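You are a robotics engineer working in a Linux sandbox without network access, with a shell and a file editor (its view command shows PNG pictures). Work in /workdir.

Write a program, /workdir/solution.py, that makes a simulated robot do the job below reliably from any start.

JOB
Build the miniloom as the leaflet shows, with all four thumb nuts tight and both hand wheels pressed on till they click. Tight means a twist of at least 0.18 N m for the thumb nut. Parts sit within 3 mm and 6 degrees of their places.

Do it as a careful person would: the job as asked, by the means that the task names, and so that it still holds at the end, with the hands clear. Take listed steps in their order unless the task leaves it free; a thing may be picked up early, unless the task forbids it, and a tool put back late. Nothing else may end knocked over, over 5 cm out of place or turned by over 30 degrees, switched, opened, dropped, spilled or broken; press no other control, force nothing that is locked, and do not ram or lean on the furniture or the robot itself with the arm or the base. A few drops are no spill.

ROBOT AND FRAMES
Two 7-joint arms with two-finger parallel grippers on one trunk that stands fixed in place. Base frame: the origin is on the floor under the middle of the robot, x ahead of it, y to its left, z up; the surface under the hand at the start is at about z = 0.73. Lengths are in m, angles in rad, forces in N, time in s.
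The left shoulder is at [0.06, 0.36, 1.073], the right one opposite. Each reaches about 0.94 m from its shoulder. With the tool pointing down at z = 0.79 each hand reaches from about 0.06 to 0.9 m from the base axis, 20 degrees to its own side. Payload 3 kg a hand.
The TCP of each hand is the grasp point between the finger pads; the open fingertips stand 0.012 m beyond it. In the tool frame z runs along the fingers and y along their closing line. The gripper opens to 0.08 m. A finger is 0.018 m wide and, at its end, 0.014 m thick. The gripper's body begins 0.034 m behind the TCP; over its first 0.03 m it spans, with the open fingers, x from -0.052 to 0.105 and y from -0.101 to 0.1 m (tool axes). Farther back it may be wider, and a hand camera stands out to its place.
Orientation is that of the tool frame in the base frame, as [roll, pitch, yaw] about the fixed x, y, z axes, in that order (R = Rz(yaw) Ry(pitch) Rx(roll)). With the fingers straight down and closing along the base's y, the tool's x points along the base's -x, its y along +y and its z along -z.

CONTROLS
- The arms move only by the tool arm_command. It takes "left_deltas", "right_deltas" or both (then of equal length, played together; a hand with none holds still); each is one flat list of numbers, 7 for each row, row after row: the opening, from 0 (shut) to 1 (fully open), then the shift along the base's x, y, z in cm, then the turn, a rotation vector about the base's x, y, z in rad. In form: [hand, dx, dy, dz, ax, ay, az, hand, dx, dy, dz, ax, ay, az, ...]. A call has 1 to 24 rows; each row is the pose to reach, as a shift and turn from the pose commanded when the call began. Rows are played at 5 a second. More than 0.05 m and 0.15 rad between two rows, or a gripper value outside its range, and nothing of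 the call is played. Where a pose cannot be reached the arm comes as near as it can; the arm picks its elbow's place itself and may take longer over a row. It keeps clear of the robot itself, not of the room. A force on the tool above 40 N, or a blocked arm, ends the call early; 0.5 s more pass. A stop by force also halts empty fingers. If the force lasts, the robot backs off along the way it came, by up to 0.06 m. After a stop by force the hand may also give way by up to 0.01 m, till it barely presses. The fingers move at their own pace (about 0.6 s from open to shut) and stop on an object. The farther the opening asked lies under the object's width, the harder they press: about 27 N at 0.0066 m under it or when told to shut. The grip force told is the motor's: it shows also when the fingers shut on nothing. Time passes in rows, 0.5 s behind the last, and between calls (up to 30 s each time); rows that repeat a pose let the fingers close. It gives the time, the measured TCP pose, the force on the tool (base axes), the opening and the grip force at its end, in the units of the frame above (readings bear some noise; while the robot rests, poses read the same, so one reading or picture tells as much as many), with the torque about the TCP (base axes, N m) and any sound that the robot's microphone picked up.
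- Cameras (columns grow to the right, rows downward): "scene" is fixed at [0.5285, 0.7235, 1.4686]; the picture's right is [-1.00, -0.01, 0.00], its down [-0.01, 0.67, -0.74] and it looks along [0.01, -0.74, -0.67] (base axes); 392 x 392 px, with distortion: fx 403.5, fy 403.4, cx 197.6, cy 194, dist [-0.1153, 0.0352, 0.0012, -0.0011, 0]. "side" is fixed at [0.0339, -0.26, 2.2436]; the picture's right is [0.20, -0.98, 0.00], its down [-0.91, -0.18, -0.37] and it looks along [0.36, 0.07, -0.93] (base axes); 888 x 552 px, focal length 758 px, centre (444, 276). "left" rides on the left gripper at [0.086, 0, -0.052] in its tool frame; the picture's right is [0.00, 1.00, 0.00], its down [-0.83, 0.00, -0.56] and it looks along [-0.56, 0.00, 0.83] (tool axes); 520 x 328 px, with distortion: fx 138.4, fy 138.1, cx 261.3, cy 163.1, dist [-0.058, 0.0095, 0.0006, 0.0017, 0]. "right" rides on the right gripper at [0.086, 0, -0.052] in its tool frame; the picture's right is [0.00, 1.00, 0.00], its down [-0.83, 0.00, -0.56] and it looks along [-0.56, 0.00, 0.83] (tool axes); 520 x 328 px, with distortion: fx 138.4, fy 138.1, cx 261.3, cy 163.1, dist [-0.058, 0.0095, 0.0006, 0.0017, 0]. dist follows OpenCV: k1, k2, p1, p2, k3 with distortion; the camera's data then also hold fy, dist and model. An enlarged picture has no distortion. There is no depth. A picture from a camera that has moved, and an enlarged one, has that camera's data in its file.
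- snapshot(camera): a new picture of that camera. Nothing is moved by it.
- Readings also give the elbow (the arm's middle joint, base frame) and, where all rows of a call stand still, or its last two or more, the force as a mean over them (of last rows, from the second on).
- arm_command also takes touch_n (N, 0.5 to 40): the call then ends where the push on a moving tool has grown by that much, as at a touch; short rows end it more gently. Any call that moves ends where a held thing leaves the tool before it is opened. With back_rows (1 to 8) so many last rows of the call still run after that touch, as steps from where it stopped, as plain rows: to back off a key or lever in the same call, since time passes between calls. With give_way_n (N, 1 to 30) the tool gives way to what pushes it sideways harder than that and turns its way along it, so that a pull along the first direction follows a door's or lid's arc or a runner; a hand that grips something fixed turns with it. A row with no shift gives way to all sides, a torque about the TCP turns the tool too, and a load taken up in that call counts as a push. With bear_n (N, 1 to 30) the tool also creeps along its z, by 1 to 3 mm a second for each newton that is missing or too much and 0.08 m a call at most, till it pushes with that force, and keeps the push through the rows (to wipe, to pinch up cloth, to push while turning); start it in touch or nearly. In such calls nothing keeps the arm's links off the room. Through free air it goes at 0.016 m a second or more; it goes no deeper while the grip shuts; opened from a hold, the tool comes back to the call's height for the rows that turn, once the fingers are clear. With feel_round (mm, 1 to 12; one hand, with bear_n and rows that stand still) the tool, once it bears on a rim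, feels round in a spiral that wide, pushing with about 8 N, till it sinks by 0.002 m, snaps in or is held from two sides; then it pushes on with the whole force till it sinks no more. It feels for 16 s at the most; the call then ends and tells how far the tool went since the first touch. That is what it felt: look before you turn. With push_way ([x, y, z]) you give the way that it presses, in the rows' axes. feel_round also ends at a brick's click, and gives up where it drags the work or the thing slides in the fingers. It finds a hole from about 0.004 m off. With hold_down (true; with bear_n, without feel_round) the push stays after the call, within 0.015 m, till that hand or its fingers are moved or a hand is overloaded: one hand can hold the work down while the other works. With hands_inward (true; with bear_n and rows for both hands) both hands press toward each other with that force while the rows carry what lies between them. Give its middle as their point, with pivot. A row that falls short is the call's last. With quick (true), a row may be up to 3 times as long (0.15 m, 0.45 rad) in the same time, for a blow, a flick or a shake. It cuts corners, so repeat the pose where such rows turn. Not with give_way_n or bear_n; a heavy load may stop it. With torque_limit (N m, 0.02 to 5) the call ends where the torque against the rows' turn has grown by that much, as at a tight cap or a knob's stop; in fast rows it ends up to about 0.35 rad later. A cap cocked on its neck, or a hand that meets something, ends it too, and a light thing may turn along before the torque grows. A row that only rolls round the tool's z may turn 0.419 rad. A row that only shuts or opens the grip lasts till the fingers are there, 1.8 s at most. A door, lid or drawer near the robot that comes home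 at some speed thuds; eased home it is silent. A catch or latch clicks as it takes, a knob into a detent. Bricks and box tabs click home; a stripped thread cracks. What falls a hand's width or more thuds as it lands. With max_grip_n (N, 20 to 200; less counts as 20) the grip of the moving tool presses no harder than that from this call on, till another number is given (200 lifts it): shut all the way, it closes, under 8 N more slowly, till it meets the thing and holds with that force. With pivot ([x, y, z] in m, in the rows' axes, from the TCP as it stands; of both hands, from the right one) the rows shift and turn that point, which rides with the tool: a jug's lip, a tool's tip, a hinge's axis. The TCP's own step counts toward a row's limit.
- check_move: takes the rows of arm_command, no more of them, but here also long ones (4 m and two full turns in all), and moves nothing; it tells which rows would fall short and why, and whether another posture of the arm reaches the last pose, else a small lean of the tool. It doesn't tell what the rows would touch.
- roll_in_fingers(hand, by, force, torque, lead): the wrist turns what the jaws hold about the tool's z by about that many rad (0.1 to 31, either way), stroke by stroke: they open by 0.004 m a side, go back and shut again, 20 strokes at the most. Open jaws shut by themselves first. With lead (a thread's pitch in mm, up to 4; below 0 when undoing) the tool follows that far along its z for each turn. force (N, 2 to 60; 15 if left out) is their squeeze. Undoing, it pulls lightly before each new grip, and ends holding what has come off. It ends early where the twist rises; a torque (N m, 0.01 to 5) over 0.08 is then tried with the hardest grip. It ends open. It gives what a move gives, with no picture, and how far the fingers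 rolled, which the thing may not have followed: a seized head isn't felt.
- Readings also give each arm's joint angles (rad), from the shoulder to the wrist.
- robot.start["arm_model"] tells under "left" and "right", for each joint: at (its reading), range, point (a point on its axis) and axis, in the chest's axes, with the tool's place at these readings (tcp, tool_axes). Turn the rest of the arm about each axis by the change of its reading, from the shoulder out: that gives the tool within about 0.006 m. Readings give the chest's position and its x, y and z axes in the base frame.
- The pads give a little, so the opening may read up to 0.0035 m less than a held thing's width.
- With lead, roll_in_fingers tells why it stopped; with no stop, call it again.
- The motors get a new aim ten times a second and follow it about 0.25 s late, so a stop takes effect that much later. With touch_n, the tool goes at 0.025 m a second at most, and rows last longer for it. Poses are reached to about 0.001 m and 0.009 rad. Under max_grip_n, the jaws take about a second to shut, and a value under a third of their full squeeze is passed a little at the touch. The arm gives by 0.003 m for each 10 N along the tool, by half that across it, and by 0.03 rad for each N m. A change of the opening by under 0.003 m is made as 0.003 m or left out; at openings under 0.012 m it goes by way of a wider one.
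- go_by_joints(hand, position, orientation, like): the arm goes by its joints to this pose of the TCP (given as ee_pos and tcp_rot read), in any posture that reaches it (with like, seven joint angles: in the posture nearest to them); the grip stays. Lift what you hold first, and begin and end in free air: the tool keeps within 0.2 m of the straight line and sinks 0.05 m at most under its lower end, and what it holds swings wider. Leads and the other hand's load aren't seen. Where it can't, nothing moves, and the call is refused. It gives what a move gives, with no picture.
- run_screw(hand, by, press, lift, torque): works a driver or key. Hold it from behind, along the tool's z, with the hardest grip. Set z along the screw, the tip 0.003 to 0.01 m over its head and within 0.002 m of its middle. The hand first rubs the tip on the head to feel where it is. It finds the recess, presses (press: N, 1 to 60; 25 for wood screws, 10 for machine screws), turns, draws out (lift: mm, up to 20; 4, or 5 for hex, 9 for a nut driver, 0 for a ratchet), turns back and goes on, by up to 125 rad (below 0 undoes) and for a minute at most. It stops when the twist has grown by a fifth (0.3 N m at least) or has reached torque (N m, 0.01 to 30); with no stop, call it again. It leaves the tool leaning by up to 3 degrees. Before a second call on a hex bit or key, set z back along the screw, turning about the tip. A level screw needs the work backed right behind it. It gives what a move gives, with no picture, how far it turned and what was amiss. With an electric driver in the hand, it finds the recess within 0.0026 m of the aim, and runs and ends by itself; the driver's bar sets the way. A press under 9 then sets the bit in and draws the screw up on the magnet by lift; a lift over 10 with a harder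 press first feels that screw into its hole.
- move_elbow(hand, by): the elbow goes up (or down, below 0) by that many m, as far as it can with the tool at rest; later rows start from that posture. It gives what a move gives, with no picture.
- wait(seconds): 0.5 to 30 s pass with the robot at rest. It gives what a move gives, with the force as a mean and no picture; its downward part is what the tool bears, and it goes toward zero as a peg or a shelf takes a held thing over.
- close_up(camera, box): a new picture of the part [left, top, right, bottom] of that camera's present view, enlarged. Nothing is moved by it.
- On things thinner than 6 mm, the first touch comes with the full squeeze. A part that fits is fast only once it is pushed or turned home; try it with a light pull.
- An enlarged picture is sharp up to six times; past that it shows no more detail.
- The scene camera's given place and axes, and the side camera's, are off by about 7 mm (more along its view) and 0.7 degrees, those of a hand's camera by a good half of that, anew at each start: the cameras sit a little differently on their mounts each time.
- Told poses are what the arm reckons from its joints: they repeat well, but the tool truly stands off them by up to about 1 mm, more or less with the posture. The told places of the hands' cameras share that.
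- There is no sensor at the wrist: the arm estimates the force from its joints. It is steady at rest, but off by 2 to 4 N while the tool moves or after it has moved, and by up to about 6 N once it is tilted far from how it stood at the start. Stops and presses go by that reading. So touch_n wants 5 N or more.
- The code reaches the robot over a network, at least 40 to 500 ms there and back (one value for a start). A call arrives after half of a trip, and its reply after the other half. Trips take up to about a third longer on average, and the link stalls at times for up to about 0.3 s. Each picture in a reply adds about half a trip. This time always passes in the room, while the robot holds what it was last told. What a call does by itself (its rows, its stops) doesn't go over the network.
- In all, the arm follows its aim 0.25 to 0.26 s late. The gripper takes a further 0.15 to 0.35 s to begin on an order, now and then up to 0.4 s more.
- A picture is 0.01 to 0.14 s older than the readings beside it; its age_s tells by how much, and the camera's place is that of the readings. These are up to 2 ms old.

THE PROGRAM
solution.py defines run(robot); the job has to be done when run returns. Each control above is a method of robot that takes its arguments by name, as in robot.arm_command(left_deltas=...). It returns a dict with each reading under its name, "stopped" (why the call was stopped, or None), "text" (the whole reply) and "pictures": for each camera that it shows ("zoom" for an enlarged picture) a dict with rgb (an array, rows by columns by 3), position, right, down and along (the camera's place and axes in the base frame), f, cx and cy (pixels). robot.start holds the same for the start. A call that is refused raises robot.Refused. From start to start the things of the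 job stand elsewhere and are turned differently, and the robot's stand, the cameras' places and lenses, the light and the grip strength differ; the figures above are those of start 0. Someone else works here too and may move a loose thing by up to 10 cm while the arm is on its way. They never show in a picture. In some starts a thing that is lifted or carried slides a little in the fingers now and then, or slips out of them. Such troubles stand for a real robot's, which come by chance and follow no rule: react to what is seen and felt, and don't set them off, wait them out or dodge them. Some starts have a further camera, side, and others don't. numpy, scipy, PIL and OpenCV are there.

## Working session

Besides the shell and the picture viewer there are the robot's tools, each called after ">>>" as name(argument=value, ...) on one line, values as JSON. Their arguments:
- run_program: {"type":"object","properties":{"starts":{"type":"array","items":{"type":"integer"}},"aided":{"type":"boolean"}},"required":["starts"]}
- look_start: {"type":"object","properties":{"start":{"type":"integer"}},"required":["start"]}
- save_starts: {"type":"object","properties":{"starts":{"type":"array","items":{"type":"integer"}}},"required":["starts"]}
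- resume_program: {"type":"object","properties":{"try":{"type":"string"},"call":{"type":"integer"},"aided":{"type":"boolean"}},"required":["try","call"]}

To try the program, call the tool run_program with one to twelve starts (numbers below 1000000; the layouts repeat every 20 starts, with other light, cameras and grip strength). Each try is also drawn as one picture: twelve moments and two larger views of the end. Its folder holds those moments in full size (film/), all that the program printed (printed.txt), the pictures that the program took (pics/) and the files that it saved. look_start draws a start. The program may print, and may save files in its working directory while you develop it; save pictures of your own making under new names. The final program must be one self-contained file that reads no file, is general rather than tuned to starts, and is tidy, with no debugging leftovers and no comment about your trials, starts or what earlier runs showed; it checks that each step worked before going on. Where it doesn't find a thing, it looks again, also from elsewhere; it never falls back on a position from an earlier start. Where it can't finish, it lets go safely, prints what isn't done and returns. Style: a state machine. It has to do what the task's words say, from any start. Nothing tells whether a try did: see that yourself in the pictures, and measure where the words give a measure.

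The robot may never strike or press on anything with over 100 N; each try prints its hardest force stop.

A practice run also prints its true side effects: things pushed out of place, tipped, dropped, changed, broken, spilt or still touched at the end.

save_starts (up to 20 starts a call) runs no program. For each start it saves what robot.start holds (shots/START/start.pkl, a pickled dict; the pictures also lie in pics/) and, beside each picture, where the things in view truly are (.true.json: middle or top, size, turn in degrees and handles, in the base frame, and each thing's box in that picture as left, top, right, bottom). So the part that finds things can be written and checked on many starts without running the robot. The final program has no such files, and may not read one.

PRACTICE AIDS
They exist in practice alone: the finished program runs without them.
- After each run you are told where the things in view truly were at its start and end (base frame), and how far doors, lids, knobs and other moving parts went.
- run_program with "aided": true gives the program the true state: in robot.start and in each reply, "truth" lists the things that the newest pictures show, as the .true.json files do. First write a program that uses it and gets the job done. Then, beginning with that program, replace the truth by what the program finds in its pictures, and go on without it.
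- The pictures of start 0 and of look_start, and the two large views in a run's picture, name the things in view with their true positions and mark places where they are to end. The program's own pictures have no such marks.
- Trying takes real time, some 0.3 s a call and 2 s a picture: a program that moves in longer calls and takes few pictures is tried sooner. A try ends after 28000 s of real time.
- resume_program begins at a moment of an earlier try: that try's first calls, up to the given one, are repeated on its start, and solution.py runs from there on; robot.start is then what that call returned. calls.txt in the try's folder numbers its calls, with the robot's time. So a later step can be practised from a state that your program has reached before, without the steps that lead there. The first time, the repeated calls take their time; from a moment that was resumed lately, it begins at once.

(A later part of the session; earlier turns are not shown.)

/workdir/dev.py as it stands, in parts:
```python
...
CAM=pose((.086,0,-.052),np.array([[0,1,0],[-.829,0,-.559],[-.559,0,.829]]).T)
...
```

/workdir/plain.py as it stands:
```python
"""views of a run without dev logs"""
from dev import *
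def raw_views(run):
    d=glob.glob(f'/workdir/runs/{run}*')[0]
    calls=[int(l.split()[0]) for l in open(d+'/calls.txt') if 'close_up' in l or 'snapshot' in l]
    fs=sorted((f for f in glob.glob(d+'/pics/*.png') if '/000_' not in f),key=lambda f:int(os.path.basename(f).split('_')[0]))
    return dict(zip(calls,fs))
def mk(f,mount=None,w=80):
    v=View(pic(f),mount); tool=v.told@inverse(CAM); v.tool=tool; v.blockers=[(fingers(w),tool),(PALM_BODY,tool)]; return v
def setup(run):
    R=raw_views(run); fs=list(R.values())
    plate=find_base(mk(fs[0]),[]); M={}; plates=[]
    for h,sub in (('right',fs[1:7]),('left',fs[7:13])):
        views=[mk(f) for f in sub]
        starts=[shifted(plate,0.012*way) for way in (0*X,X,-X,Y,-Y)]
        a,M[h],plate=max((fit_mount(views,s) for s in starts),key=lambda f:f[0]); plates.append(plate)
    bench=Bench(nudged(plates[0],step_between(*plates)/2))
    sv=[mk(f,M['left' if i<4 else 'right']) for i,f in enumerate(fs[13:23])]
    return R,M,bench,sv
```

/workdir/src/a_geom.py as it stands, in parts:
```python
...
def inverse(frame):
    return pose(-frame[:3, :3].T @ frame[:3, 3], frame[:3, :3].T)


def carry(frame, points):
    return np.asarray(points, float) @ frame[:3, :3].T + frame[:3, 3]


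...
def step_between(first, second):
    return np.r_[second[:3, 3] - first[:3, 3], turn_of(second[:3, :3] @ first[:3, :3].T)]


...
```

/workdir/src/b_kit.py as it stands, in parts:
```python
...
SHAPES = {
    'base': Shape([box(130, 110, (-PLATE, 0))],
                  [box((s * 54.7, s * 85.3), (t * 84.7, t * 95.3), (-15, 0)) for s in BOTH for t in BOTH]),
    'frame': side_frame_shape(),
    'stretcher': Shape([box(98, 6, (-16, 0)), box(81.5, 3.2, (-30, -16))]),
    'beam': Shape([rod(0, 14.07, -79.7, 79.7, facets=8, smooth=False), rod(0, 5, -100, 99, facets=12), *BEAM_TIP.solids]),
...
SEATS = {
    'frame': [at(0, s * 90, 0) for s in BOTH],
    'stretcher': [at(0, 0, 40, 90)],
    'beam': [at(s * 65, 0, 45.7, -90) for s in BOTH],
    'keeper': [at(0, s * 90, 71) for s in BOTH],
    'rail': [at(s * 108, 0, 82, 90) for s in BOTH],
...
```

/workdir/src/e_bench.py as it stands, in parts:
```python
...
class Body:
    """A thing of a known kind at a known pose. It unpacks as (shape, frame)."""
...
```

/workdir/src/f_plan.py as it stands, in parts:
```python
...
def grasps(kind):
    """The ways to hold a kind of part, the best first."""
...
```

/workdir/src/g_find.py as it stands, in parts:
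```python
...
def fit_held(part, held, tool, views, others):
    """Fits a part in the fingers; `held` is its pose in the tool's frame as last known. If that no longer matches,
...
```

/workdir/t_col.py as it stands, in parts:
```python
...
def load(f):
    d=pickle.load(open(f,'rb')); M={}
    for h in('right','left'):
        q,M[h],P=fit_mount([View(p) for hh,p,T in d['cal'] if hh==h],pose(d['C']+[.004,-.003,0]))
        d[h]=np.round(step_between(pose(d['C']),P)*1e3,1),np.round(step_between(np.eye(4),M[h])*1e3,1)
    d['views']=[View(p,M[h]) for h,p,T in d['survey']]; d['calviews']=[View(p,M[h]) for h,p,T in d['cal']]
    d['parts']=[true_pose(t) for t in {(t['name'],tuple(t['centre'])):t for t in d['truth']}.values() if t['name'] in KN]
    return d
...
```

```bash
cd /workdir && cat src/c_vision.py; cat src/d_arm.py
```

```text
# ---------------------------------------------------------------- pictures

CONTRAST = np.array([[0.33, 0.34, 0.33], [1.2, -1.2, 0], [0.3, 0.3, -0.6]], np.float32)
TABLE_TINT = np.array([-0.18, 0.27, 4.9])


def tints(rgb):
    """Two logarithmic colour ratios and the brightness, each against the table top: the commonest of the greens."""
    logs = np.log(cv2.GaussianBlur(rgb, (0, 0), 0.8) + 6)
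    tint = np.dstack([logs[..., 0] - logs[..., 1], logs[..., 1] - logs[..., 2], logs[..., :2].max(-1)])
    pixels, table = tint[::2, ::2].reshape(-1, 3), TABLE_TINT
    red, yellow = pixels[:, 0], pixels[:, 1]
    greens = pixels[(np.abs(red - table[0]) < 0.24) & (np.abs(yellow - red - table[1] + table[0]) < 0.16)]
    if len(greens) > 0.02 * len(pixels):
        some = greens[::len(greens) // 300 + 1, :2]
        commonest = some[np.argmax((length(some[:, None] - some) < 0.04).sum(1))]
        table = np.median(pixels[(np.abs(pixels[:, :2] - commonest) < (0.1, 0.12)).all(1)], 0)
    return (tint - table).astype(np.float32)


class View:
    """A picture with its camera. `mount` corrects the told place of the camera."""

    def __init__(self, picture, mount=None, blockers=()):
        self.rgb = np.asarray(picture['rgb'], np.float32)
        self.contrast = cv2.GaussianBlur(self.rgb @ CONTRAST.T, (0, 0), 0.7)
        self.tint = tints(self.rgb)
        axes = np.array([picture[name] for name in ('right', 'down', 'along')], float).T
        self.told = pose(picture['position'], Rotation.from_matrix(axes).as_matrix())
        self.focal = np.array([picture['f'], picture.get('fy', picture['f'])], float)
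        self.centre = np.array([picture['cx'], picture['cy']], float) - 0.5
        self.dist = np.asarray(picture.get('dist', np.zeros(5)), float)
        self.blockers = list(blockers)
        self.remount(np.eye(4) if mount is None else mount)

    def remount(self, mount):
        self.camera = self.told @ mount
        self.eye = self.camera[:3, 3]

    def project(self, points):
        """Pixels of the points, and whether they lie in the picture."""
        local = carry(inverse(self.camera), points)
        flat = local[..., :2] / np.maximum(local[..., 2:], 1e-3)
        square = np.minimum((flat ** 2).sum(-1, keepdims=True), 6)
        pixels = flat * (1 + self.dist[0] * square + self.dist[1] * square ** 2) * self.focal + self.centre
        size = np.array(self.rgb.shape[1::-1])
        return pixels, (local[..., 2] > 0.02) & ((pixels > 2) & (pixels < size - 3)).all(-1)

    def heights(self, shape, frame):
        """For each pixel of an enlarged picture: the height at which its line of sight meets the body, or 0."""
        heights = np.zeros(self.rgb.shape[:2], np.float32)
        for solid in shape.solids:
            outline = cv2.convexHull(np.int32(np.clip(self.project(carry(frame, solid.corners))[0], -3e4, 3e4)))
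            rows, columns = np.nonzero(cv2.fillConvexPoly(np.zeros(heights.shape, np.uint8), outline, 1))
            rays = np.c_[(np.c_[columns, rows] - self.centre) / self.focal, np.ones(len(rows))] @ self.camera[:3, :3].T
            met = self.eye[2] + solid.meets(carry(inverse(frame), self.eye), rays @ frame[:3, :3]) * -np.abs(rays[:, 2])
            heights[rows, columns] = np.maximum(heights[rows, columns], met)
        return heights

    def unhidden(self, points, bodies):
        free = np.ones(len(points), bool)
        for shape, frame in list(bodies) + self.blockers:
            into = inverse(frame)
            free[free] = ~shape.hides(carry(into, self.eye), carry(into, points[free]), 0.5 * MM)
        return free


def sample(image, pixels):
    pixels = np.asarray(pixels, np.float32)
    return cv2.remap(image, pixels[..., 0], pixels[..., 1], cv2.INTER_LINEAR, borderMode=cv2.BORDER_REPLICATE)


class Edges:
    """The edge points of one body that one view shows, to be matched with the picture."""

    def __init__(self, view, shape, frame, others):
        self.view, self.shape = view, shape
        index, outline = shape.edges_seen_from(carry(inverse(frame), view.eye))
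        points = carry(frame, shape.points[index])
        keep = view.project(points)[1]
        keep[keep] = view.unhidden(points[keep], others)
        self.index, self.outline = index[keep], outline[keep]

    def match(self, frame, reach):
        """For each point: its place, the way across its edge, how far off (m) the picture's
        edge lies that way, the size of a pixel there, and the edge's strength."""
        view = self.view
        points = carry(frame, self.shape.points[self.index])
        tangents = self.shape.tangents[self.index] @ frame[:3, :3].T
        across = unit(np.cross(tangents, points - view.eye))
        pixels = view.project(points)[0]
        along = unit(view.project(points + 1e-4 * tangents)[0] - pixels)
        normal = along[:, ::-1] * (1, -1)
        scale = ((view.project(points + 1e-4 * across)[0] - pixels) * normal).sum(1) / 1e-4
        normal, scale = normal * np.sign(scale)[:, None], np.maximum(np.abs(scale), 1)
        span = np.clip(reach * scale, 2, 40)
        steps = np.arange(-np.ceil(span.max()) - 2, np.ceil(span.max()) + 3)
        line = pixels[:, None] + steps[None, :, None] * normal[:, None]
        profile = sum(sample(view.contrast, line + side * along[:, None]) for side in (-1.0, 0.0, 1.0)) / 3
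        slope = length(profile[:, 2:] - profile[:, :-2])
        slope /= profile[:, :, 0].mean(1, keepdims=True) + 40
        before, middle, after, steps = slope[:, :-2], slope[:, 1:-1], slope[:, 2:], steps[2:-2]
        peaks = (middle >= before) & (middle > after) & (np.abs(steps) <= span[:, None])
        best = np.argmax(peaks * np.sqrt(middle) * np.exp(-(steps / span[:, None]) ** 2), 1)
        pick = np.arange(len(best)), best
        bend = np.minimum(before[pick] + after[pick] - 2 * middle[pick], -1e-9)
        offset = steps[best] + np.clip(0.5 * (before[pick] - after[pick]) / bend, -0.5, 0.5)
        return points, across, offset / scale, 1 / scale, middle[pick] * peaks[pick]

    def equations(self, frame, reach, fine=False):
        """Points, ways across, misses and their weights. `fine` takes the shape's sizes to be exact."""
        points, across, miss, pixel, strength = self.match(frame, reach)
        trust = np.clip(strength / 0.1 - 0.2, 0, 1) * np.where(self.outline, 1, 0.3)
        doubt = np.hypot(0.3 * pixel, 0.04 * MM) if fine else np.hypot(pixel, 0.5 * MM)
        return points, across, miss, trust / doubt ** 2


def robust_step(rows, miss, weight, scale, stiffness, strayed):
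    """A least-squares step that sheds outliers; a prior pulls back what has strayed."""
    step = np.zeros(rows.shape[1])
    for width in (2 * scale, scale, scale, scale):
        share = weight / (1 + ((miss - rows @ step) / width) ** 2) ** 2
        weighted = rows * share[:, None]
        step = np.linalg.solve(weighted.T @ rows + np.diag(stiffness), weighted.T @ miss - stiffness * strayed)
    return step


class Fit:
    """The outcome of fitting shapes to pictures. `quality` is the share of their outline
    that the pictures confirm, `weakest` that share for the worst confirmed direction."""

    def __init__(self, frame, matches, slack):
        self.frame, self.quality, self.weakest, self.count = frame, 0.0, 0.0, 0
        if not matches:
            return
        _, across, miss, pixel, strength = (np.concatenate(column) for column in zip(*matches))
        self.count = len(miss)
        if self.count < 10:
            return
        good = np.clip(strength / 0.06 - 0.5, 0, 1) * np.exp(-(miss / (slack * MM + 0.6 * pixel)) ** 4)
        self.quality = good.mean()
        bearing = (across @ frame[:3, :3]) ** 2
        self.weakest = ((good @ bearing + 0.3) / (bearing.sum(0) + 0.6)).min()

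    @property
    def merit(self):
        return self.quality + self.weakest


def fit(members, frame, views, others, freedom, reaches, axes=np.eye(3), expected=None, slack=0.6, fine=False):
    """Fits rigidly joined (shape, place) members to the views, starting at `frame`.
    `freedom` is the spread allowed (3 x mm, 3 x degrees, along `axes`) about `expected`;
    `reaches` are the search widths (mm), round by round; `slack` (mm) is how far off an edge still counts."""
    expected = frame if expected is None else expected
    stiffness = 1 / np.r_[np.array(freedom[:3]) * MM, np.radians(freedom[3:])] ** 2
    both = np.kron(np.eye(2), axes)

    def gather():
        placed = [(shape, frame @ place) for shape, place in members]
        found = [(Edges(view, *placed[i], placed[:i] + placed[i + 1:] + list(others)), members[i][1])
                 for view in views for i in range(len(members))]
        return [(edges, place) for edges, place in found if len(edges.index)]

    seen, seen_at = gather(), frame
    for reach in reaches:
        if not seen:
            break
        points, across, miss, weight = (np.concatenate(column) for column in zip(
            *[edges.equations(frame @ place, reach * MM, fine) for edges, place in seen]))
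        rows = np.hstack([across, np.cross(points - frame[:3, 3], across)]) @ both
        step = robust_step(rows, miss, 0.3 * weight, max(0.4 * reach, 0.5) * MM, stiffness,
                           step_between(expected, frame) @ both)
        frame = nudged(frame, both @ step)
        if length(step_between(seen_at, frame) * (1, 1, 1, 0.05, 0.05, 0.05)) > 3 * MM:
            seen, seen_at = gather(), frame
    return Fit(frame, [[column[edges.outline] for column in edges.match(frame @ place, (1.4 + slack) * MM)]
                       for edges, place in seen], slack)


def fit_mount(views, plate):
    """Finds how a hand's camera truly sits, and the plate, from views with the hand turned and shifted.
    Returns how well the views agree with that, the mount and the plate."""
    mount, expected = np.eye(4), plate
    stiffness = 1 / np.array([0.02, 0.02, 1e-5, 1e-5, 1e-5, 0.1] + [0.004] * 3 + [0.007] * 3) ** 2
    for reach in np.geomspace(22, 1.5, 14):
        rows, misses, weights = [], [], []
        for view in views:
            view.remount(mount)
            points, across, miss, weight = Edges(view, SHAPES['base'], plate, ()).equations(plate, reach * MM)
            told = view.told[:3, :3]
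            rows.append(np.hstack([across, np.cross(points - plate[:3, 3], across),
                                   -across @ told, -np.cross(points - view.eye, across) @ told]))
            misses.append(miss)
            weights.append(weight)
        step = robust_step(np.vstack(rows), np.concatenate(misses), 0.1 * np.concatenate(weights),
                           0.5 * reach * MM, stiffness,
                           np.r_[step_between(expected, plate), step_between(np.eye(4), mount)])
        plate, mount = nudged(plate, step[:6]), nudged(mount, step[6:])
    return fit([(SHAPES['base'], ALONE)], plate, views, (), [1] * 6, ()).quality, mount, plate


# ---------------------------------------------------------------- the arms

SHOULDERS = {'left': np.array([0.06, 0.36, 1.073]), 'right': np.array([0.06, -0.36, 1.073])}
SIDES = {'left': 1, 'right': -1}
PARKED = {'left': pose((0.32, 0.70, 1.12), DOWN), 'right': pose((0.42, -0.56, 1.14), DOWN)}
WRIST_MIDDLE, WRIST_SWING = -0.785, 2.7
FLANGE = 0.207


def reach_margin(hand, tool):
    """How far (m) a tool pose lies inside the arm's reach; the wrist's roll counts 0.1 m a radian."""
    out = (tool[:3, 3] - FLANGE * tool[:3, 2] - SHOULDERS[hand]) @ tool[:3, :3]
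    span = np.hypot(out[2], np.hypot(out[0], out[1]) - 0.088)
    roll = wrap(SIDES[hand] * np.arctan2(-out[1], -out[0]) - WRIST_MIDDLE)
    return min(0.71 - span, 0.5 * (span - 0.215), 0.1 * (WRIST_SWING - abs(roll)))


def wrist_margin(hand, tool):
    """About how far (rad) the wrist could still bend back at a tool pose."""
    out = (tool[:3, 3] - FLANGE * tool[:3, 2] - SHOULDERS[hand]) @ tool[:3, :3]
    across = np.hypot(out[0], out[1]) - 0.088
    span = np.hypot(out[2], across)
    return np.arctan2(across, out[2]) - np.arccos(min((0.0476 + span ** 2) / (0.786 * span), 1)) + 0.364


def eased(hand, tool):
    """The tool pose, or one a little farther out if it is too near to the shoulder."""
    away = unit((carry(tool, -FLANGE * Z) - SHOULDERS[hand]) * (1, 1, 0))
    return shifted(tool, away * max((0, 0.015, 0.03), key=lambda far: min(
        reach_margin(hand, shifted(tool, far * away)), 0) - 0.1 * far))


def lean_and_yaw(hand, tool):
    """Splits a tool pose into a lean and a yaw, the yaw counted the way the wrist can go."""
    along = tool[:3, 2]
    lean = unit(np.cross(-Z, along)) * np.arccos(np.clip(-along[2], -1, 1))
    level = turn(-lean) @ tool[:3, :3] @ DOWN
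    out = tool[:3, 3] - FLANGE * along - SHOULDERS[hand]
    middle = np.arctan2(out[1], out[0]) + SIDES[hand] * WRIST_MIDDLE
    return lean, middle + wrap(np.arctan2(level[1, 0], level[0, 0]) - middle)


def between(hand, first, second, stride, swing=0.13):
    """Poses from the first (left out) to the second in even steps."""
    (lean0, yaw0), (lean1, yaw1) = lean_and_yaw(hand, first), lean_and_yaw(hand, second)
    if abs(wrap(yaw1 - yaw0)) < 0.1 and length(second[:2, 3] - first[:2, 3]) < 0.05:
        yaw1 = yaw0 + wrap(yaw1 - yaw0)
    shift = second[:3, 3] - first[:3, 3]
    count = int(np.ceil(max(length(shift) / stride, np.hypot(length(lean1 - lean0), yaw1 - yaw0) / swing, 1e-3)))
    return [pose(first[:3, 3] + share * shift,
                 turn(lean0 + share * (lean1 - lean0)) @ turn(Z * (yaw0 + share * (yaw1 - yaw0))) @ DOWN)
            for share in np.arange(1, count + 1) / count]


def through(hand, corners, stride, swing=0.13, dwell=0):
    """Even steps through the corners (the first left out), repeating each corner `dwell` times."""
    return [step for first, second in zip(corners, corners[1:])
            for step in between(hand, first, second, stride, swing) + [second] * dwell]


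class Arm:
    """One arm with its gripper and camera. Moves count from the measured pose, which evens out sag."""

    def __init__(self, robot, hand):
        self.robot, self.hand = robot, hand
        self.opening, self.mount, self.sounds = FULL_OPENING, np.eye(4), ''
        self.read(robot.start)
        self.lens = View(robot.start['pictures'][hand])
        self.lens_tool = self.pose

    def read(self, reply):
        """Takes in a reply and returns why its call was stopped, or None."""
        self.sounds += ' '.join(line for line in reply['text'].splitlines() if line.startswith('heard'))
        self.joints = np.array(reply[self.hand + '_joint angles'])
        self.roll = SIDES[self.hand] * (WRIST_MIDDLE - self.joints[6])
        self.pose = pose(reply[self.hand + '_ee_pos'],
                         Rotation.from_euler('xyz', reply[self.hand + '_tcp_rot']).as_matrix())
        self.width = reply[self.hand + '_grip_width']
        self.force, self.torque = (np.array(reply[self.hand + name]) for name in ('_force', '_wrist_torque'))
        return reply.get('stopped')

    def rows(self, origin, poses):
        rows, last = [], np.zeros(3)
        for step in (step_between(origin, target) for target in poses):
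            last = min((step[3:] + whole * 2 * np.pi * unit(step[3:]) for whole in (0, -1, 1)),
                       key=lambda rotation: length(rotation - last))
            rows += [self.opening / FULL_OPENING, *(100 * step[:3]), *last]
        return {self.hand + '_deltas': [float(value) for value in rows]}

    def play(self, poses, **options):
        """Runs through the poses and returns why it stopped short, or None."""
        origin = self.pose
        for first in range(0, len(poses), 22):
            batch = poses[first:first + 22]
            stopped = self.read(self.robot.arm_command(**self.rows(origin, batch), **options))
            origin = batch[-1]
            if stopped:
                return stopped
            if length(step_between(origin, self.pose) * (1, 1, 1, 0.2, 0.2, 0.2)) > 0.025:
                return 'the arm fell short'
        return None

    def move(self, *corners, stride=0.04, **options):
        return self.play(through(self.hand, [self.pose, *corners], stride, dwell=1), **options)

    def twist(self, angle, sink=0.0, swing=0.41, **options):
        """Lowers the upright tool by `sink`, then turns it clockwise as seen from above."""
        steps = np.linspace(0, -angle, int(abs(angle) / swing) + 2)
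        return self.play([nudged(self.pose, np.r_[-sink * Z, step * Z]) for step in steps], **options)

    @property
    def elbow_out(self):
        return abs(np.sin(self.joints[1]) * np.sin(self.joints[2])) > 0.35

    def raise_elbow(self):
        """Brings the elbow back up if it has swung out to the side."""
        if self.elbow_out:
            with contextlib.suppress(self.robot.Refused):
                self.read(self.robot.move_elbow(hand=self.hand, by=0.4))

    def straighten(self):
        """In free air: untwists the shoulder and the upper arm."""
        self.raise_elbow()
        if abs(self.joints[2]) > 0.4:
            out, like = carry(self.pose, -FLANGE * Z) - SHOULDERS[self.hand], self.joints.copy()
            like[[0, 1, 2, 4]] = -SIDES[self.hand] * np.arctan2(out[1], out[0]), like[1] * np.cos(like[2]), 0, 0
            with contextlib.suppress(self.robot.Refused):
                self.read(self.robot.go_by_joints(
                    hand=self.hand, position=self.pose[:3, 3].tolist(), like=like.tolist(),
                    orientation=Rotation.from_matrix(self.pose[:3, :3]).as_euler('xyz').tolist()))

    def can_follow(self, corners):
        steps = through(self.hand, [self.pose, *corners], 1.0, 1.2)
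        try:
            return 'fall short' not in self.robot.check_move(**self.rows(self.pose, steps[:24]))['text']
        except self.robot.Refused:
            return False

    def grip(self, opening):
        self.opening = min(opening, FULL_OPENING)
        self.play([self.pose] * 4)

    def holds(self, width, or_less=False):
        """Whether the shut fingers stand as far apart as on a thing that many mm wide."""
        return (3 if or_less else width - 4.5) < self.width / MM < width + 2.5 + 3 * or_less

    def window(self, points):
        """The part of the camera's picture that shows the points."""
        pixels = self.lens.project(carry(self.lens_tool @ inverse(self.pose), points))[0]
        size = np.array(self.lens.rgb.shape[1::-1])
        low = np.clip(pixels.min(0) - 12, 0, size - 70)
        return np.r_[low, np.clip(pixels.max(0) + 12, low + 70, size)]

    def look(self, window):
        picture = self.robot.close_up(camera=self.hand, box=[int(value) for value in window])['pictures']['zoom']
        return View(picture, self.mount, [(fingers(round(self.width / MM)), self.pose), (PALM_BODY, self.pose)])
```

```bash
cd /workdir && grep -n "LONG_GRIPS" src/*.py | head; cat > /tmp/hg.py <<'E'
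from plain import *
import pickle,sys
D=pickle.load(open('/tmp/hd.pkl','rb'))
g=[g for g in grasps('heddle') if abs(inverse(g.tool)[0,3]*1e3+25)<1 and abs(g.tool[2,0])<.01][0]; H0=inverse(g.tool)
print(np.round(g.tool*1e3))
full=SHAPES['heddle']
class P: kind='heddle'; shape=full
def show(H):
    d=step_between(H0,H)*1e3; t=(inverse(H)-g.tool)[:3,3]*1e3
    foot=(carry(H,np.array([0,0,-.082]))-carry(H0,np.array([0,0,-.082])))*1e3
    return '(tcp %.1f %.1f|r%.0f p%.0f|ft %.1f %.1f)'%(t[0],t[2],d[3],d[4],foot[0],foot[1])
for run,M,O,pics in D:
    if not pics: continue
    others=[Body(k,O@s) for k in SEATS if k!='heddle' for s in SEATS[k]]
    s=f'{run[:3]}_{run[9:]} y{(CAM@M)[1,3]*1e3:+.1f} n{len(pics)}'
    H=H0
    for c,f,z in pics[:3]:
        v=mk(f,M,7); H=fit_held(P,H,v.tool,[v],others).frame
        s+=' '+show(H)
    print(s,flush=True)
E
time python3 /tmp/hg.py
```

```text
src/f_plan.py:7:LONG_GRIPS = {
src/f_plan.py:48:    if kind in LONG_GRIPS:
src/f_plan.py:49:        width, level, places, best = LONG_GRIPS[kind]
src/f_plan.py:94:    for place in np.linspace(x.min() + 6, x.max() - 6, 17) if kind in LONG_GRIPS else [x.mean()]:
src/g_find.py:347:    if part.kind in LONG_GRIPS:
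src/h_build.py:146:        if closely and part.kind not in LONG_GRIPS:
src/h_build.py:373:        views = [arm.look(WIDE)] + ([] if job.kind in LONG_GRIPS else [arm.look(arm.window(part.corners))])
[[ 1000.    -0.     0.    25.]
 [   -0. -1000.     0.     0.]
 [    0.     0. -1000.    -4.]
 [    0.     0.     0.  1000.]]
047_441 y+1.9 n5 (tcp -0.2 -0.1|r-0 p4|ft 0.5 0.0) (tcp -0.2 -0.2|r-0 p7|ft 0.7 0.0) (tcp -0.2 -0.3|r-0 p9|ft 0.9 0.0)
047_442 y-4.4 n5 (tcp -3.5 -2.9|r10 p19|ft 5.0 -1.4) (tcp -3.7 -3.1|r12 p22|ft 5.3 -1.6) (tcp -3.7 -2.9|r11 p20|ft 5.2 -1.5)
047_443 y+3.0 n5 (tcp 0.3 -0.2|r0 p4|ft 0.0 -0.0) (tcp 0.2 -0.4|r0 p6|ft 0.2 0.1) (tcp 0.2 -0.6|r0 p7|ft 0.3 0.0)
047_444 y+0.9 n5 (tcp 0.3 -0.2|r-0 p2|ft -0.2 -0.4) (tcp 0.3 -0.3|r-0 p3|ft -0.1 -0.4) (tcp 0.3 -0.3|r-0 p4|ft -0.0 -0.4)
047_445 y+0.8 n5 (tcp 0.2 -0.3|r-0 p5|ft 0.3 -0.5) (tcp 0.1 -0.6|r-0 p9|ft 0.6 -0.5) (tcp 0.1 -0.8|r-0 p12|ft 0.8 -0.5)
047_448 y-1.6 n5 (tcp 0.5 -0.2|r0 p2|ft -0.4 0.1) (tcp 0.5 -0.3|r0 p3|ft -0.3 0.1) (tcp 0.5 -0.4|r0 p3|ft -0.2 0.2)
047_449 y+2.0 n5 (tcp 0.3 -0.1|r0 p3|ft -0.1 0.4) (tcp 0.3 -0.2|r0 p5|ft 0.1 0.4) (tcp 0.3 -0.3|r0 p7|ft 0.3 0.4)
047_450 y+0.3 n9 (tcp -5.3 5.3|r-0 p-40|ft 2.1 -0.3) (tcp -3.7 10.0|r-1 p45|ft 7.7 0.1) (tcp -2.9 7.3|r-6 p148|ft 15.7 0.6)
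047_451 y+5.0 n8 (tcp -1.0 -2.1|r-3 p70|ft 6.4 1.4) (tcp -1.0 -1.8|r-2 p68|ft 6.3 1.2) (tcp -1.0 -1.8|r-2 p67|ft 6.1 1.2)
047_457 y+1.0 n5 (tcp 0.2 -0.3|r-0 p4|ft 0.0 -0.2) (tcp 0.2 -0.5|r-0 p7|ft 0.3 -0.2) (tcp 0.2 -0.7|r-0 p9|ft 0.5 -0.2)
050_460 y+1.8 n5 (tcp 0.7 -0.3|r0 p4|ft -0.4 0.4) (tcp 0.7 -0.5|r0 p7|ft -0.1 0.4) (tcp 0.7 -0.7|r0 p10|ft 0.0 0.4)
050_463 y+1.8 n5 (tcp -0.1 -0.3|r-0 p3|ft 0.2 -0.4) (tcp -0.1 -0.5|r-0 p4|ft 0.4 -0.4) (tcp -0.2 -0.6|r-0 p4|ft 0.5 -0.5)
050_467 y+1.1 n5 (tcp -0.1 -0.2|r0 p2|ft 0.3 0.2) (tcp -0.2 -0.3|r0 p4|ft 0.5 0.2) (tcp -0.3 -0.5|r0 p5|ft 0.6 0.1)
050_470 y-0.2 n5 (tcp -1.0 -0.0|r0 p1|ft 1.1 0.0) (tcp -1.1 -0.1|r0 p2|ft 1.3 0.1) (tcp -1.1 -0.1|r0 p3|ft 1.4 0.1)
050_471 y-1.4 n5 (tcp 0.6 -0.2|r-0 p1|ft -0.5 -0.1) (tcp 0.6 -0.3|r-0 p3|ft -0.4 -0.2) (tcp 0.6 -0.4|r-0 p2|ft -0.4 -0.1)
050_472 y+0.2 n5 (tcp -0.1 -0.1|r-0 p2|ft 0.2 -0.3) (tcp -0.1 -0.2|r-0 p3|ft 0.3 -0.3) (tcp -0.1 -0.3|r-0 p4|ft 0.4 -0.3)
050_474 y+0.8 n5 (tcp 1.1 1.1|r-0 p53|ft 3.2 -0.1) (tcp 1.0 1.1|r-0 p53|ft 3.3 -0.1) (tcp 0.9 1.1|r-0 p53|ft 3.3 -0.1)
050_475 y-2.2 n6 (tcp -0.0 -0.0|r0 p-0|ft -0.0 0.3) (tcp -0.1 -0.0|r0 p0|ft 0.1 0.3) (tcp -0.1 0.0|r0 p-2|ft -0.1 0.3)
050_476 y-1.2 n5 (tcp -0.3 -0.0|r-0 p1|ft 0.4 -0.4) (tcp -0.4 -0.0|r-0 p1|ft 0.5 -0.5) (tcp -0.5 -0.1|r-0 p1|ft 0.5 -0.4)
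050_477 y+2.6 n5 (tcp 0.1 -0.1|r-0 p4|ft 0.2 -0.0) (tcp 0.0 -0.2|r-0 p7|ft 0.5 0.0) (tcp 0.0 -0.3|r-0 p9|ft 0.7 -0.0)
050_478 y+4.9 n6 (tcp -0.0 -0.1|r0 p5|ft 0.4 0.1) (tcp -0.1 -0.2|r-0 p7|ft 0.7 0.2) (tcp 0.5 3.3|r-13 p32|ft 2.2 0.3)
050_479 y-2.2 n8 (tcp -0.5 -0.2|r0 p2|ft 0.6 0.4) (tcp -0.6 -0.2|r0 p2|ft 0.8 0.5) (tcp -0.8 -0.9|r-9 p-29|ft -1.4 1.2)
053_480 y-2.3 n5 (tcp 0.9 -0.4|r-0 p4|ft -0.6 -0.2) (tcp 0.9 -0.6|r-0 p7|ft -0.3 -0.2) (tcp 0.9 -0.8|r-0 p9|ft -0.2 -0.2)
053_481 y+2.3 n5 (tcp -0.9 -0.2|r-0 p6|ft 1.4 -0.0) (tcp -1.0 -0.3|r-0 p9|ft 1.7 0.0) (tcp -1.0 -0.4|r-0 p12|ft 1.9 0.0)
053_482 y+1.6 n6 (tcp 0.3 -0.1|r0 p2|ft -0.1 0.1) (tcp 0.3 -0.2|r0 p5|ft 0.1 0.1) (tcp 0.2 -0.3|r-0 p6|ft 0.2 0.0)
053_483 y+1.9 n5 (tcp 0.5 -0.2|r-0 p3|ft -0.2 -0.0) (tcp 0.4 -0.4|r-0 p5|ft -0.1 0.0) (tcp 0.4 -0.5|r-0 p6|ft 0.1 0.0)
053_484 y+0.5 n5 (tcp 0.3 -0.3|r0 p2|ft -0.1 0.2) (tcp 0.3 -0.5|r0 p5|ft 0.1 0.2) (tcp 0.2 -0.7|r0 p7|ft 0.3 0.1)
053_485 y-4.8 n8 (tcp -0.5 -4.0|r-5 p13|ft 1.4 -0.3) (tcp -0.6 -4.1|r-4 p14|ft 1.6 -0.3) (tcp -0.7 -4.0|r-4 p11|ft 1.5 -0.3)
053_486 y-0.4 n5 (tcp -0.1 -0.0|r0 p2|ft 0.2 -0.1) (tcp -0.1 -0.0|r0 p2|ft 0.3 -0.1) (tcp -0.2 -0.1|r0 p3|ft 0.4 -0.1)
053_487 y-5.9 n31 (tcp -1.6 -4.7|r-15 p-14|ft 0.6 -0.1) (tcp -1.8 -5.0|r-13 p-12|ft 0.9 -0.3) (tcp -1.8 -5.2|r-12 p-13|ft 0.9 -0.4)
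053_488 y-3.0 n5 (tcp -0.2 -0.2|r-1 p44|ft 3.7 -0.2) (tcp -0.3 -0.3|r-1 p44|ft 3.7 -0.1) (tcp -0.3 -0.4|r-1 p44|ft 3.7 -0.1)
053_489 y+2.2 n5 (tcp -0.3 -0.2|r-0 p4|ft 0.5 0.1) (tcp -0.3 -0.3|r-0 p6|ft 0.8 0.1) (tcp -0.4 -0.4|r-0 p8|ft 1.0 0.1)
053_491 y-4.2 n5 (tcp -0.9 -0.4|r4 p4|ft 1.2 -0.7) (tcp -1.1 -0.7|r6 p9|ft 1.7 -0.8) (tcp -1.1 -1.0|r7 p9|ft 1.8 -1.0)
real	0m12.159s
user	0m11.748s
sys	0m0.161s
```

```bash
cd /workdir && sed -n 1,20p src/f_plan.py && cat ed.py build.sh res.sh && python3 - <<'E'
import pickle
D=pickle.load(open('/tmp/hd.pkl','rb'))
for run,M,O,pics in D:
    if run in('053_start485','050_start479','053_start487'): print(run,[(c,round(z,3)) for c,f,z in pics][:12])
E
```

```text
# ---------------------------------------------------------------- choosing the next move

# For the long parts (mm): width, level of the fingertips, places along the part for the fingers, and
# where along the tool's x the part's middle is best held, so that the camera looks down on its end.
LONG_GRIPS = {
    'frame': (16, 44, (20, 34, 48, 82), 20),
    'stretcher': (12, -17, (0, 20, 40, 55, 70, 85), -20),
    'beam': (26, -10, (10, 25, 40, 50, 60, 70), -10),
    'keeper': (16, -3.3, (15, 30, 45, 60, 75, 90, 105, 118), -30),
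    'rail': (24, -4, (12, 28, 44, 60, 74, 86, 98), -12),
    'heddle': (8, -16, (5, 25, 45, 65), -25),
}
# Ways to pinch a part that has fallen over: closing direction, width, depth of the fingertips, and places (mm).
PINCHES = {
    'frame': [(Z, 66, 6.5, [(s * x, 0, 33) for s in BOTH for x in (20, 43)])],
    'stretcher': [(way, width, 4.5, [(s * x, 0, z) for s in BOTH for x in (30, 50, 70)])
                  for way, width, z in ((Z, 30, -15), (Y, 12, -8))],
    'keeper': [(Z, 10, 6, [(s * x, 0, 0) for s in BOTH for x in (30, 55, 80, 115)])],
def ed(p,*pairs):
    p='/workdir/'+p; s=open(p).read()
    for a,b in zip(pairs[::2],pairs[1::2]):
        assert s.count(a)>=1,('missing',a)
        s=s.replace(a,b)
    open(p,'w').write(s)
def sub(p,start,end,new):
    p='/workdir/'+p; s=open(p).read(); i=s.index(start); j=s.index(end,i+1) if end else len(s)
    open(p,'w').write(s[:i]+new+s[j:])
#!/bin/bash
cd /workdir; cat src/*.py "$@" > solution.py; python3 -m py_compile solution.py
#!/bin/bash
# res.sh RUNDIR CALL [extra files]: build a solution that resumes from a saved state
cd /workdir; python3 -c "
import zlib,base64,sys
print('RESUME=(%d,%r)'%(int('$2'),base64.b64encode(zlib.compress(open('runs/$1/s%03d.pkl'%int('$2'),'rb').read())).decode()))" > /tmp/res.py; shift; shift; ./build.sh x_dev.py /tmp/res.py "$@"
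050_start479 [(812, 229), (814, 211), (819, 148), (821, 147), (823, 145), (827, 129), (831, 195), (832, 194)]
053_start485 [(852, 227), (854, 207), (858, 134), (860, 212), (862, 208), (867, 143), (872, 199), (873, 199)]
053_start487 [(940, 230), (942, 206), (947, 141), (951, 129), (953, 144), (955, 140), (960, 140), (962, 149), (983, 227), (985, 207), (987, 204), (989, 200)]
```

```bash
cd /workdir && cat x_dev.py; cat /tmp/x450a.py 2>/dev/null; ls runs | tail -15
```

```text
# ======== dev hooks
import pickle,time,zlib,base64
DEV={'calls':0,'n':0,'t':time.time(),'reply':{}}
def r1(x,n=1): return np.round(np.asarray(x,float),n).tolist()
class Spy:
    def __init__(s,r): s._r=r; s.start=r.start; s.Refused=r.Refused
    def __getattr__(s,n):
        def f(**k):
            DEV['calls']+=1; r=getattr(s._r,n)(**k)
            if n in('close_up','snapshot'): DEV['meta']={a:b for a,b in list(r['pictures'].values())[-1].items() if a!='rgb'}; DEV['meta']['truth']=r.get('truth')
            if 'time_s' in r: DEV['reply']=r
            if r.get('stopped'): log('   stop:',r['stopped'][:110])
            if 'feel_round' in k: log('   feel:',' | '.join(l for l in r['text'].split('\n') if not l.startswith(('left','right_','time_s','chest','right joints')))[:400])
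            if r.get('stopped') and DEV['B'].held is not None: log('      at',r1((np.array(r[DEV['B'].arm.hand+'_ee_pos'])-DEV['B'].goal()[:3,3])*1e3))
            if 'out of reach' in r['text']: log('   reach:',[l for l in r['text'].split('\n') if 'out of reach' in l][0][:250])
            if n=='check_move' and 'fall short' in r['text']: log('   check:',r['text'][:260])
            for l in r['text'].split('\n'):
                if any(w in l for w in ('sound','click','thud','crack','hear')): log('   heard:',l[:200])
            return r
        return f
LOG=open('log.txt','w')
def log(*a): print(*a,file=LOG,flush=True)
def draw(name,views,bodies,others=()):
    ims=[]
    for v in views:
        s=min(780/v.rgb.shape[1],492/v.rgb.shape[0]); im=cv2.resize(v.rgb[...,::-1].astype(np.uint8),None,fx=s,fy=s,interpolation=cv2.INTER_CUBIC)
        bl=v.blockers; v.blockers=bl[:2]; bs=bl[2:]+bodies
        for i,(sh,T) in enumerate(bs):
            e=Edges(v,sh,T,[b for k,b in enumerate(bs) if k!=i]+list(others))
            for p,o in zip(v.project(carry(T,sh.points[e.index]))[0],e.outline): cv2.circle(im,tuple(int(x) for x in ((p+.5)*s-.5)*16),14,((255,0,255) if i==0 else (255,0,0)) if o else (255,255,0),-1,cv2.LINE_AA,4)
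        v.blockers=bl; c=np.zeros((492,780,3),np.uint8); c[:im.shape[0],:im.shape[1]]=im[:492,:780]; ims.append(c)
    cv2.imwrite(f"o{DEV['calls']:03d}_{name}.jpg",np.hstack(ims))
_locate,_fit_held,_fit_loom,_step=Scene.locate,fit_held,fit_loom,Builder.step
def locate(S,kind,frame,spread):
    x=_locate(S,kind,frame,spread)
    if DEV['state'] in('inspect','check'):
        log('   locate',kind,r1([x.sure,x.fit.quality,x.support],2),r1(step_between(frame,x.frame)*1e3)); draw(kind,S.views[:2],[(SHAPES[kind],x.frame)],S.known)
    return x
Scene.locate=locate; _bo=Scene.best_of
def bo(S,kind,frames,upright):
    x=_bo(S,kind,frames,upright)
    if x and x.sure>.4 and DEV['B'].job:
        log('   cand',kind,upright,r1([x.sure,x.fit.quality,x.support],2),r1(x.frame[:3,3]*1e3,0),r1(x.frame[2,:3],2))
        if x.sure>LIKELY: draw('found_'+kind,S.nearest(x.frame[:3,3])[:2],[(SHAPES[kind],x.frame)],S.known)
    return x
Scene.best_of=bo
def fit_held(part,held,tool,views,others):
    F=_fit_held(part,held,tool,views,others); log('   held',r1([F.quality,F.weakest],2),F.count,r1(step_between(held,F.frame)*1e3)); return F
def fit_loom(bench,views,spread,plate):
    F=_fit_loom(bench,views,spread,plate); log('   loom',r1([F.quality,F.weakest],2),F.count,r1(step_between(bench.origin,F.frame)*1e3))
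    draw('loom',views[-2:],[(bench.plate.shape,F.frame)]+[(p.shape,F.frame@p.seat) for p in bench.fitted]); return F
class Pk(pickle.Pickler):
    def persistent_id(s,o):
        if isinstance(o,Spy): return ('robot',)
        if isinstance(o,type) and globals().get(o.__name__) is o and o.__name__!='Rotation': return ('class',o.__name__)
        if isinstance(o,Shape) and o in SHAPES.values(): return ('shape',next(k for k,v in SHAPES.items() if v is o))
        if isinstance(o,np.ndarray) and o.size>20000: return ('zeros',o.shape)
def unpk(f,robot):
    class U(pickle.Unpickler):
        def persistent_load(s,p): return robot if p[0]=='robot' else globals()[p[1]] if p[0]=='class' else SHAPES[p[1]] if p[0]=='shape' else np.zeros(p[1],np.float32)
    return U(f).load()
def dstep(B,state):
    n=state.__name__; DEV['B']=B; DEV['state']=n; j=B.job; x=''
    if j:
        for st in (j.source,j.target,(j.sequel or j).target): st.__dict__.pop('crowd',None)
    with open(f"s{DEV['calls']:03d}.pkl",'wb') as f: Pk(f).dump((B,n))
    if n=='approach':
        g=j.grasp.tool; x=f"== {j.hand} {j.kind} mid {inverse(g)[0,3]*1e3:.0f} pitch {np.degrees(np.arcsin(g[2,0])):.0f} cost {j.cost:.1f} from {r1((j.part.centre-B.bench.origin[:3,3])*1e3,0)} to {r1((j.target.frame[:3,3]-B.bench.origin[:3,3])*1e3,0)} {'HANDOVER' if j.sequel else 'ASIDE' if j.target.seat is None else ''}"
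    elif B.held is not None and n not in('lift','carry','recover','withdraw'): x=f"short {B.shortfall():.1f} err {r1(step_between(B.goal(B.shortfall()),B.arm.pose)*1e3)} F {r1(B.arm.force)} w {B.arm.width*1e3:.1f}"
    if n in('screw','regrip','release') and j.kind=='nut': x+=f" h {B.height:.1f} proofs {B.proofs} roll {B.arm.roll:.1f} gf {DEV['reply'][B.arm.hand+'_gripper_force']}"
    if n in('inspect','insert','thread','recover') and hasattr(B.arm,'joints'): x+=f" q {r1(B.arm.joints)}"
    log(f"{DEV['calls']} t{DEV['reply'].get('time_s',0):.0f} r{time.time()-DEV['t']:.0f} {n}",x)
    if STOP(B,n): return None
    def guarded():
        try: return state()
        except MISRECKONINGS:
            import traceback; log('   CRASH',traceback.format_exc()); print('CRASH'); raise
    guarded.__name__=n
    out=_step(B,state if n=='finish' else guarded)
    if n in('survey','search'): log('   MISSING',[k for k in SEATS if B.bench.unfound(k)],len(B.leads))
    return out
Builder.step=dstep
_look=Arm.look
def look(a,*p,**k):
    v=_look(a,*p,**k)
    with open('looks.pkl','ab') as f: pickle.dump((DEV['calls'],DEV['meta'],a.mount,a.pose,a.width),f)
    return v
Arm.look=look
def STOP(B,n): return False
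RESUME=None
def EXP(B,n): return getattr(B,n)
def run(robot):
    robot=Spy(robot)
    if RESUME is None: return Builder(robot).run()
    import io
    B,n=unpk(io.BytesIO(zlib.decompress(base64.b64decode(RESUME[1]))),robot); DEV['calls']=RESUME[0]; DEV['B']=B
    state=EXP(B,n)
    while state: state=B.step(state)
def st(B,tag='',a=None):
    r=DEV['reply']; a=a or B.arm; print(tag,f"t{r['time_s']:.0f} r{time.time()-DEV['t']:.0f} short {B.shortfall():.1f} err {r1(step_between(B.goal(B.shortfall()),B.arm.pose)*1e3)} F {r1(a.force)} T {r[a.hand+'_wrist_torque']} w {a.width*1e3:.1f}")
def txt(): t=DEV['reply']['text']; print('  >>',' | '.join(l for l in t.split('\n') if not l.startswith(('left_','right_','time_s','chest','Waits')))[:700])
AT=732
S450={'M': {'right': [[0.9999705382301631, -0.006230801826360669, 0.004483277849732352, 0.0002667886542182275], [0.006197166943776377, 0.9999528400992702, 0.007477479473379607, 0.003050960754926465], [-0.004529657111553325, -0.007449475552310279, 0.9999619930379589, -0.002761476458867204], [0.0, 0.0, 0.0, 1.0]], 'left': [[0.9999946386002042, -0.0028093194795492625, -0.0016824074741772796, -0.0007596541605055379], [0.002812435627309388, 0.9999943288327311, 0.001852702949107076, 0.0013861837728481124], [0.0016771930984783344, -0.0018574246787458912, 0.9999968684935332, 0.008252310081690473], [0.0, 0.0, 0.0, 1.0]]}, 'origin': [[0.9999998969124198, 0.00045406513742642725, 2.2454908427044947e-08, 0.5555688286471998], [-0.0004540651374267353, 0.9999998969124201, 1.3725108935751767e-08, -0.035041906163362585], [-2.2448674018747675e-08, -1.3735303511944322e-08, 0.9999999999999993, 0.750000034528103], [0.0, 0.0, 0.0, 1.0]], 'leaf': [[0.9945218953682732, 0.10452846326765347, 0.0, 0.7605688286471999], [-0.10452846326765347, 0.9945218953682732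, 0.0, -0.018041906163362598], [0.0, 0.0, 0.9999999999999999, 0.730000034528103], [0.0, 0.0, 0.0, 1.0]]}
def run(robot):
    robot=Spy(robot); r=dict(robot.wait(seconds=0.5)); r['pictures']={h:robot.snapshot(camera=h)['pictures'][h] for h in SIDES}; robot.start=r; B=Builder(robot); DEV['calls']=AT; DEV['B']=B
    for h in SIDES: B.arms[h].mount=np.array(S450['M'][h])
    b=B.bench=Bench(np.array(S450['origin'])); b.fixed.append(Body('leaflet',np.array(S450['leaf']))); B.planner=Planner(b)
    b.move_plate(pose((.555,-.028,.75),turn(Z*.0427)))
    for k in list(SEATS)[:-1]:
        for s in SEATS[k]:
            p=Body(k,np.eye(4)); b.loose.append(p); b.seat(p,s)
    B.arm=B.arms['right']; B.arm.opening=B.arm.width
    h=Body("heddle",pose((.58,-.438,.814))); b.loose.append(h)
    if AT>750:
        B.job=B.planner.next_transfer('heddle'); b.seat(h,B.job.target.seat); state=B.check
    else:
        B.job=B.planner.next_transfer('heddle'); state=B.plan
    while state: state=B.step(state)
050_start479
051_start463
052_start463
053_start480
053_start481
053_start482
053_start483
053_start484
053_start485
053_start486
053_start487
053_start488
053_start489
053_start490
053_start491
```

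```bash
cd /workdir && awk '$1>=846 && $1<=876' runs/053_start485/calls.txt | cut -c1-220; cat runs/053_start485/printed.txt; cat /tmp/hd.py
```

```text
846 1859.7 s arm_command
847 1862.2 s arm_command
848 1864.2 s arm_command
849 1866.3 s arm_command
850 1871.5 s arm_command
851 1872.7 s arm_command
852 1873.1 s close_up
853 1875.9 s arm_command
854 1876.2 s close_up
855 1878.0 s arm_command
856 1883.5 s arm_command
857 1887.6 s arm_command
858 1888.0 s close_up
859 1893.3 s arm_command
860 1893.7 s close_up
861 1896.2 s arm_command
862 1896.5 s close_up
863 1898.1 s arm_command
864 1903.4 s arm_command
865 1904.7 s arm_command
866 1907.2 s arm_command
867 1907.5 s close_up
868 1909.2 s arm_command
869 1911.8 s arm_command
870 1913.7 s arm_command
871 1916.4 s arm_command
872 1916.8 s close_up
873 1917.4 s close_up
874 1922.2 s arm_command
sight: stopped in row 4 (right hand): the held thing left the tool; the commanded pose is now the measured one
sight: stopped in row 9 (right hand): the held thing left the tool; the commanded pose is now the measured one
sight: stopped in row 15 (right hand): the held thing left the tool; the commanded pose is now the measured one
The miniloom is built.
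from plain import *
import pickle
out=[]
for d in sorted(sum((glob.glob(f'runs/{b}_start*') for b in ('034','036','043','045','046','047','050','053')),[])):
    run=os.path.basename(d); R=raw_views(run)
    try:
        if os.path.exists(d+'/log.txt'):
            c=max(int(os.path.basename(f)[1:-4]) for f in glob.glob(d+'/s*.pkl')); B=state(run,c); M={h:a.mount for h,a in B.arms.items()}; O=B.bench.plate.frame
        else:
            _,M,bench,_=setup(run); O=bench.origin
    except Exception as e: print(run,'fail',e); continue
    pics=[]
    for c,f in R.items():
        j=json.load(open(f[:-3]+'json')); axes=np.array([j[n] for n in ('right','down','along')],float).T
        tool=pose(j['position'],Rotation.from_matrix(axes).as_matrix())@inverse(CAM); p=(tool[:3,3]-O[:3,3])*1e3
        if c>500 and abs(p[0])<22 and -50<p[1]<-0 and 120<p[2]<245 and tool[1,0]<-.95: pics.append((c,f,round(p[2])))
    out.append((run,M['right'],O,pics)); print(run,r1((CAM@M['right'])[1,3]*1e3),[(c,z) for c,f,z in pics][:9],flush=True)
pickle.dump(out,open('/tmp/hd.pkl','wb'))
```

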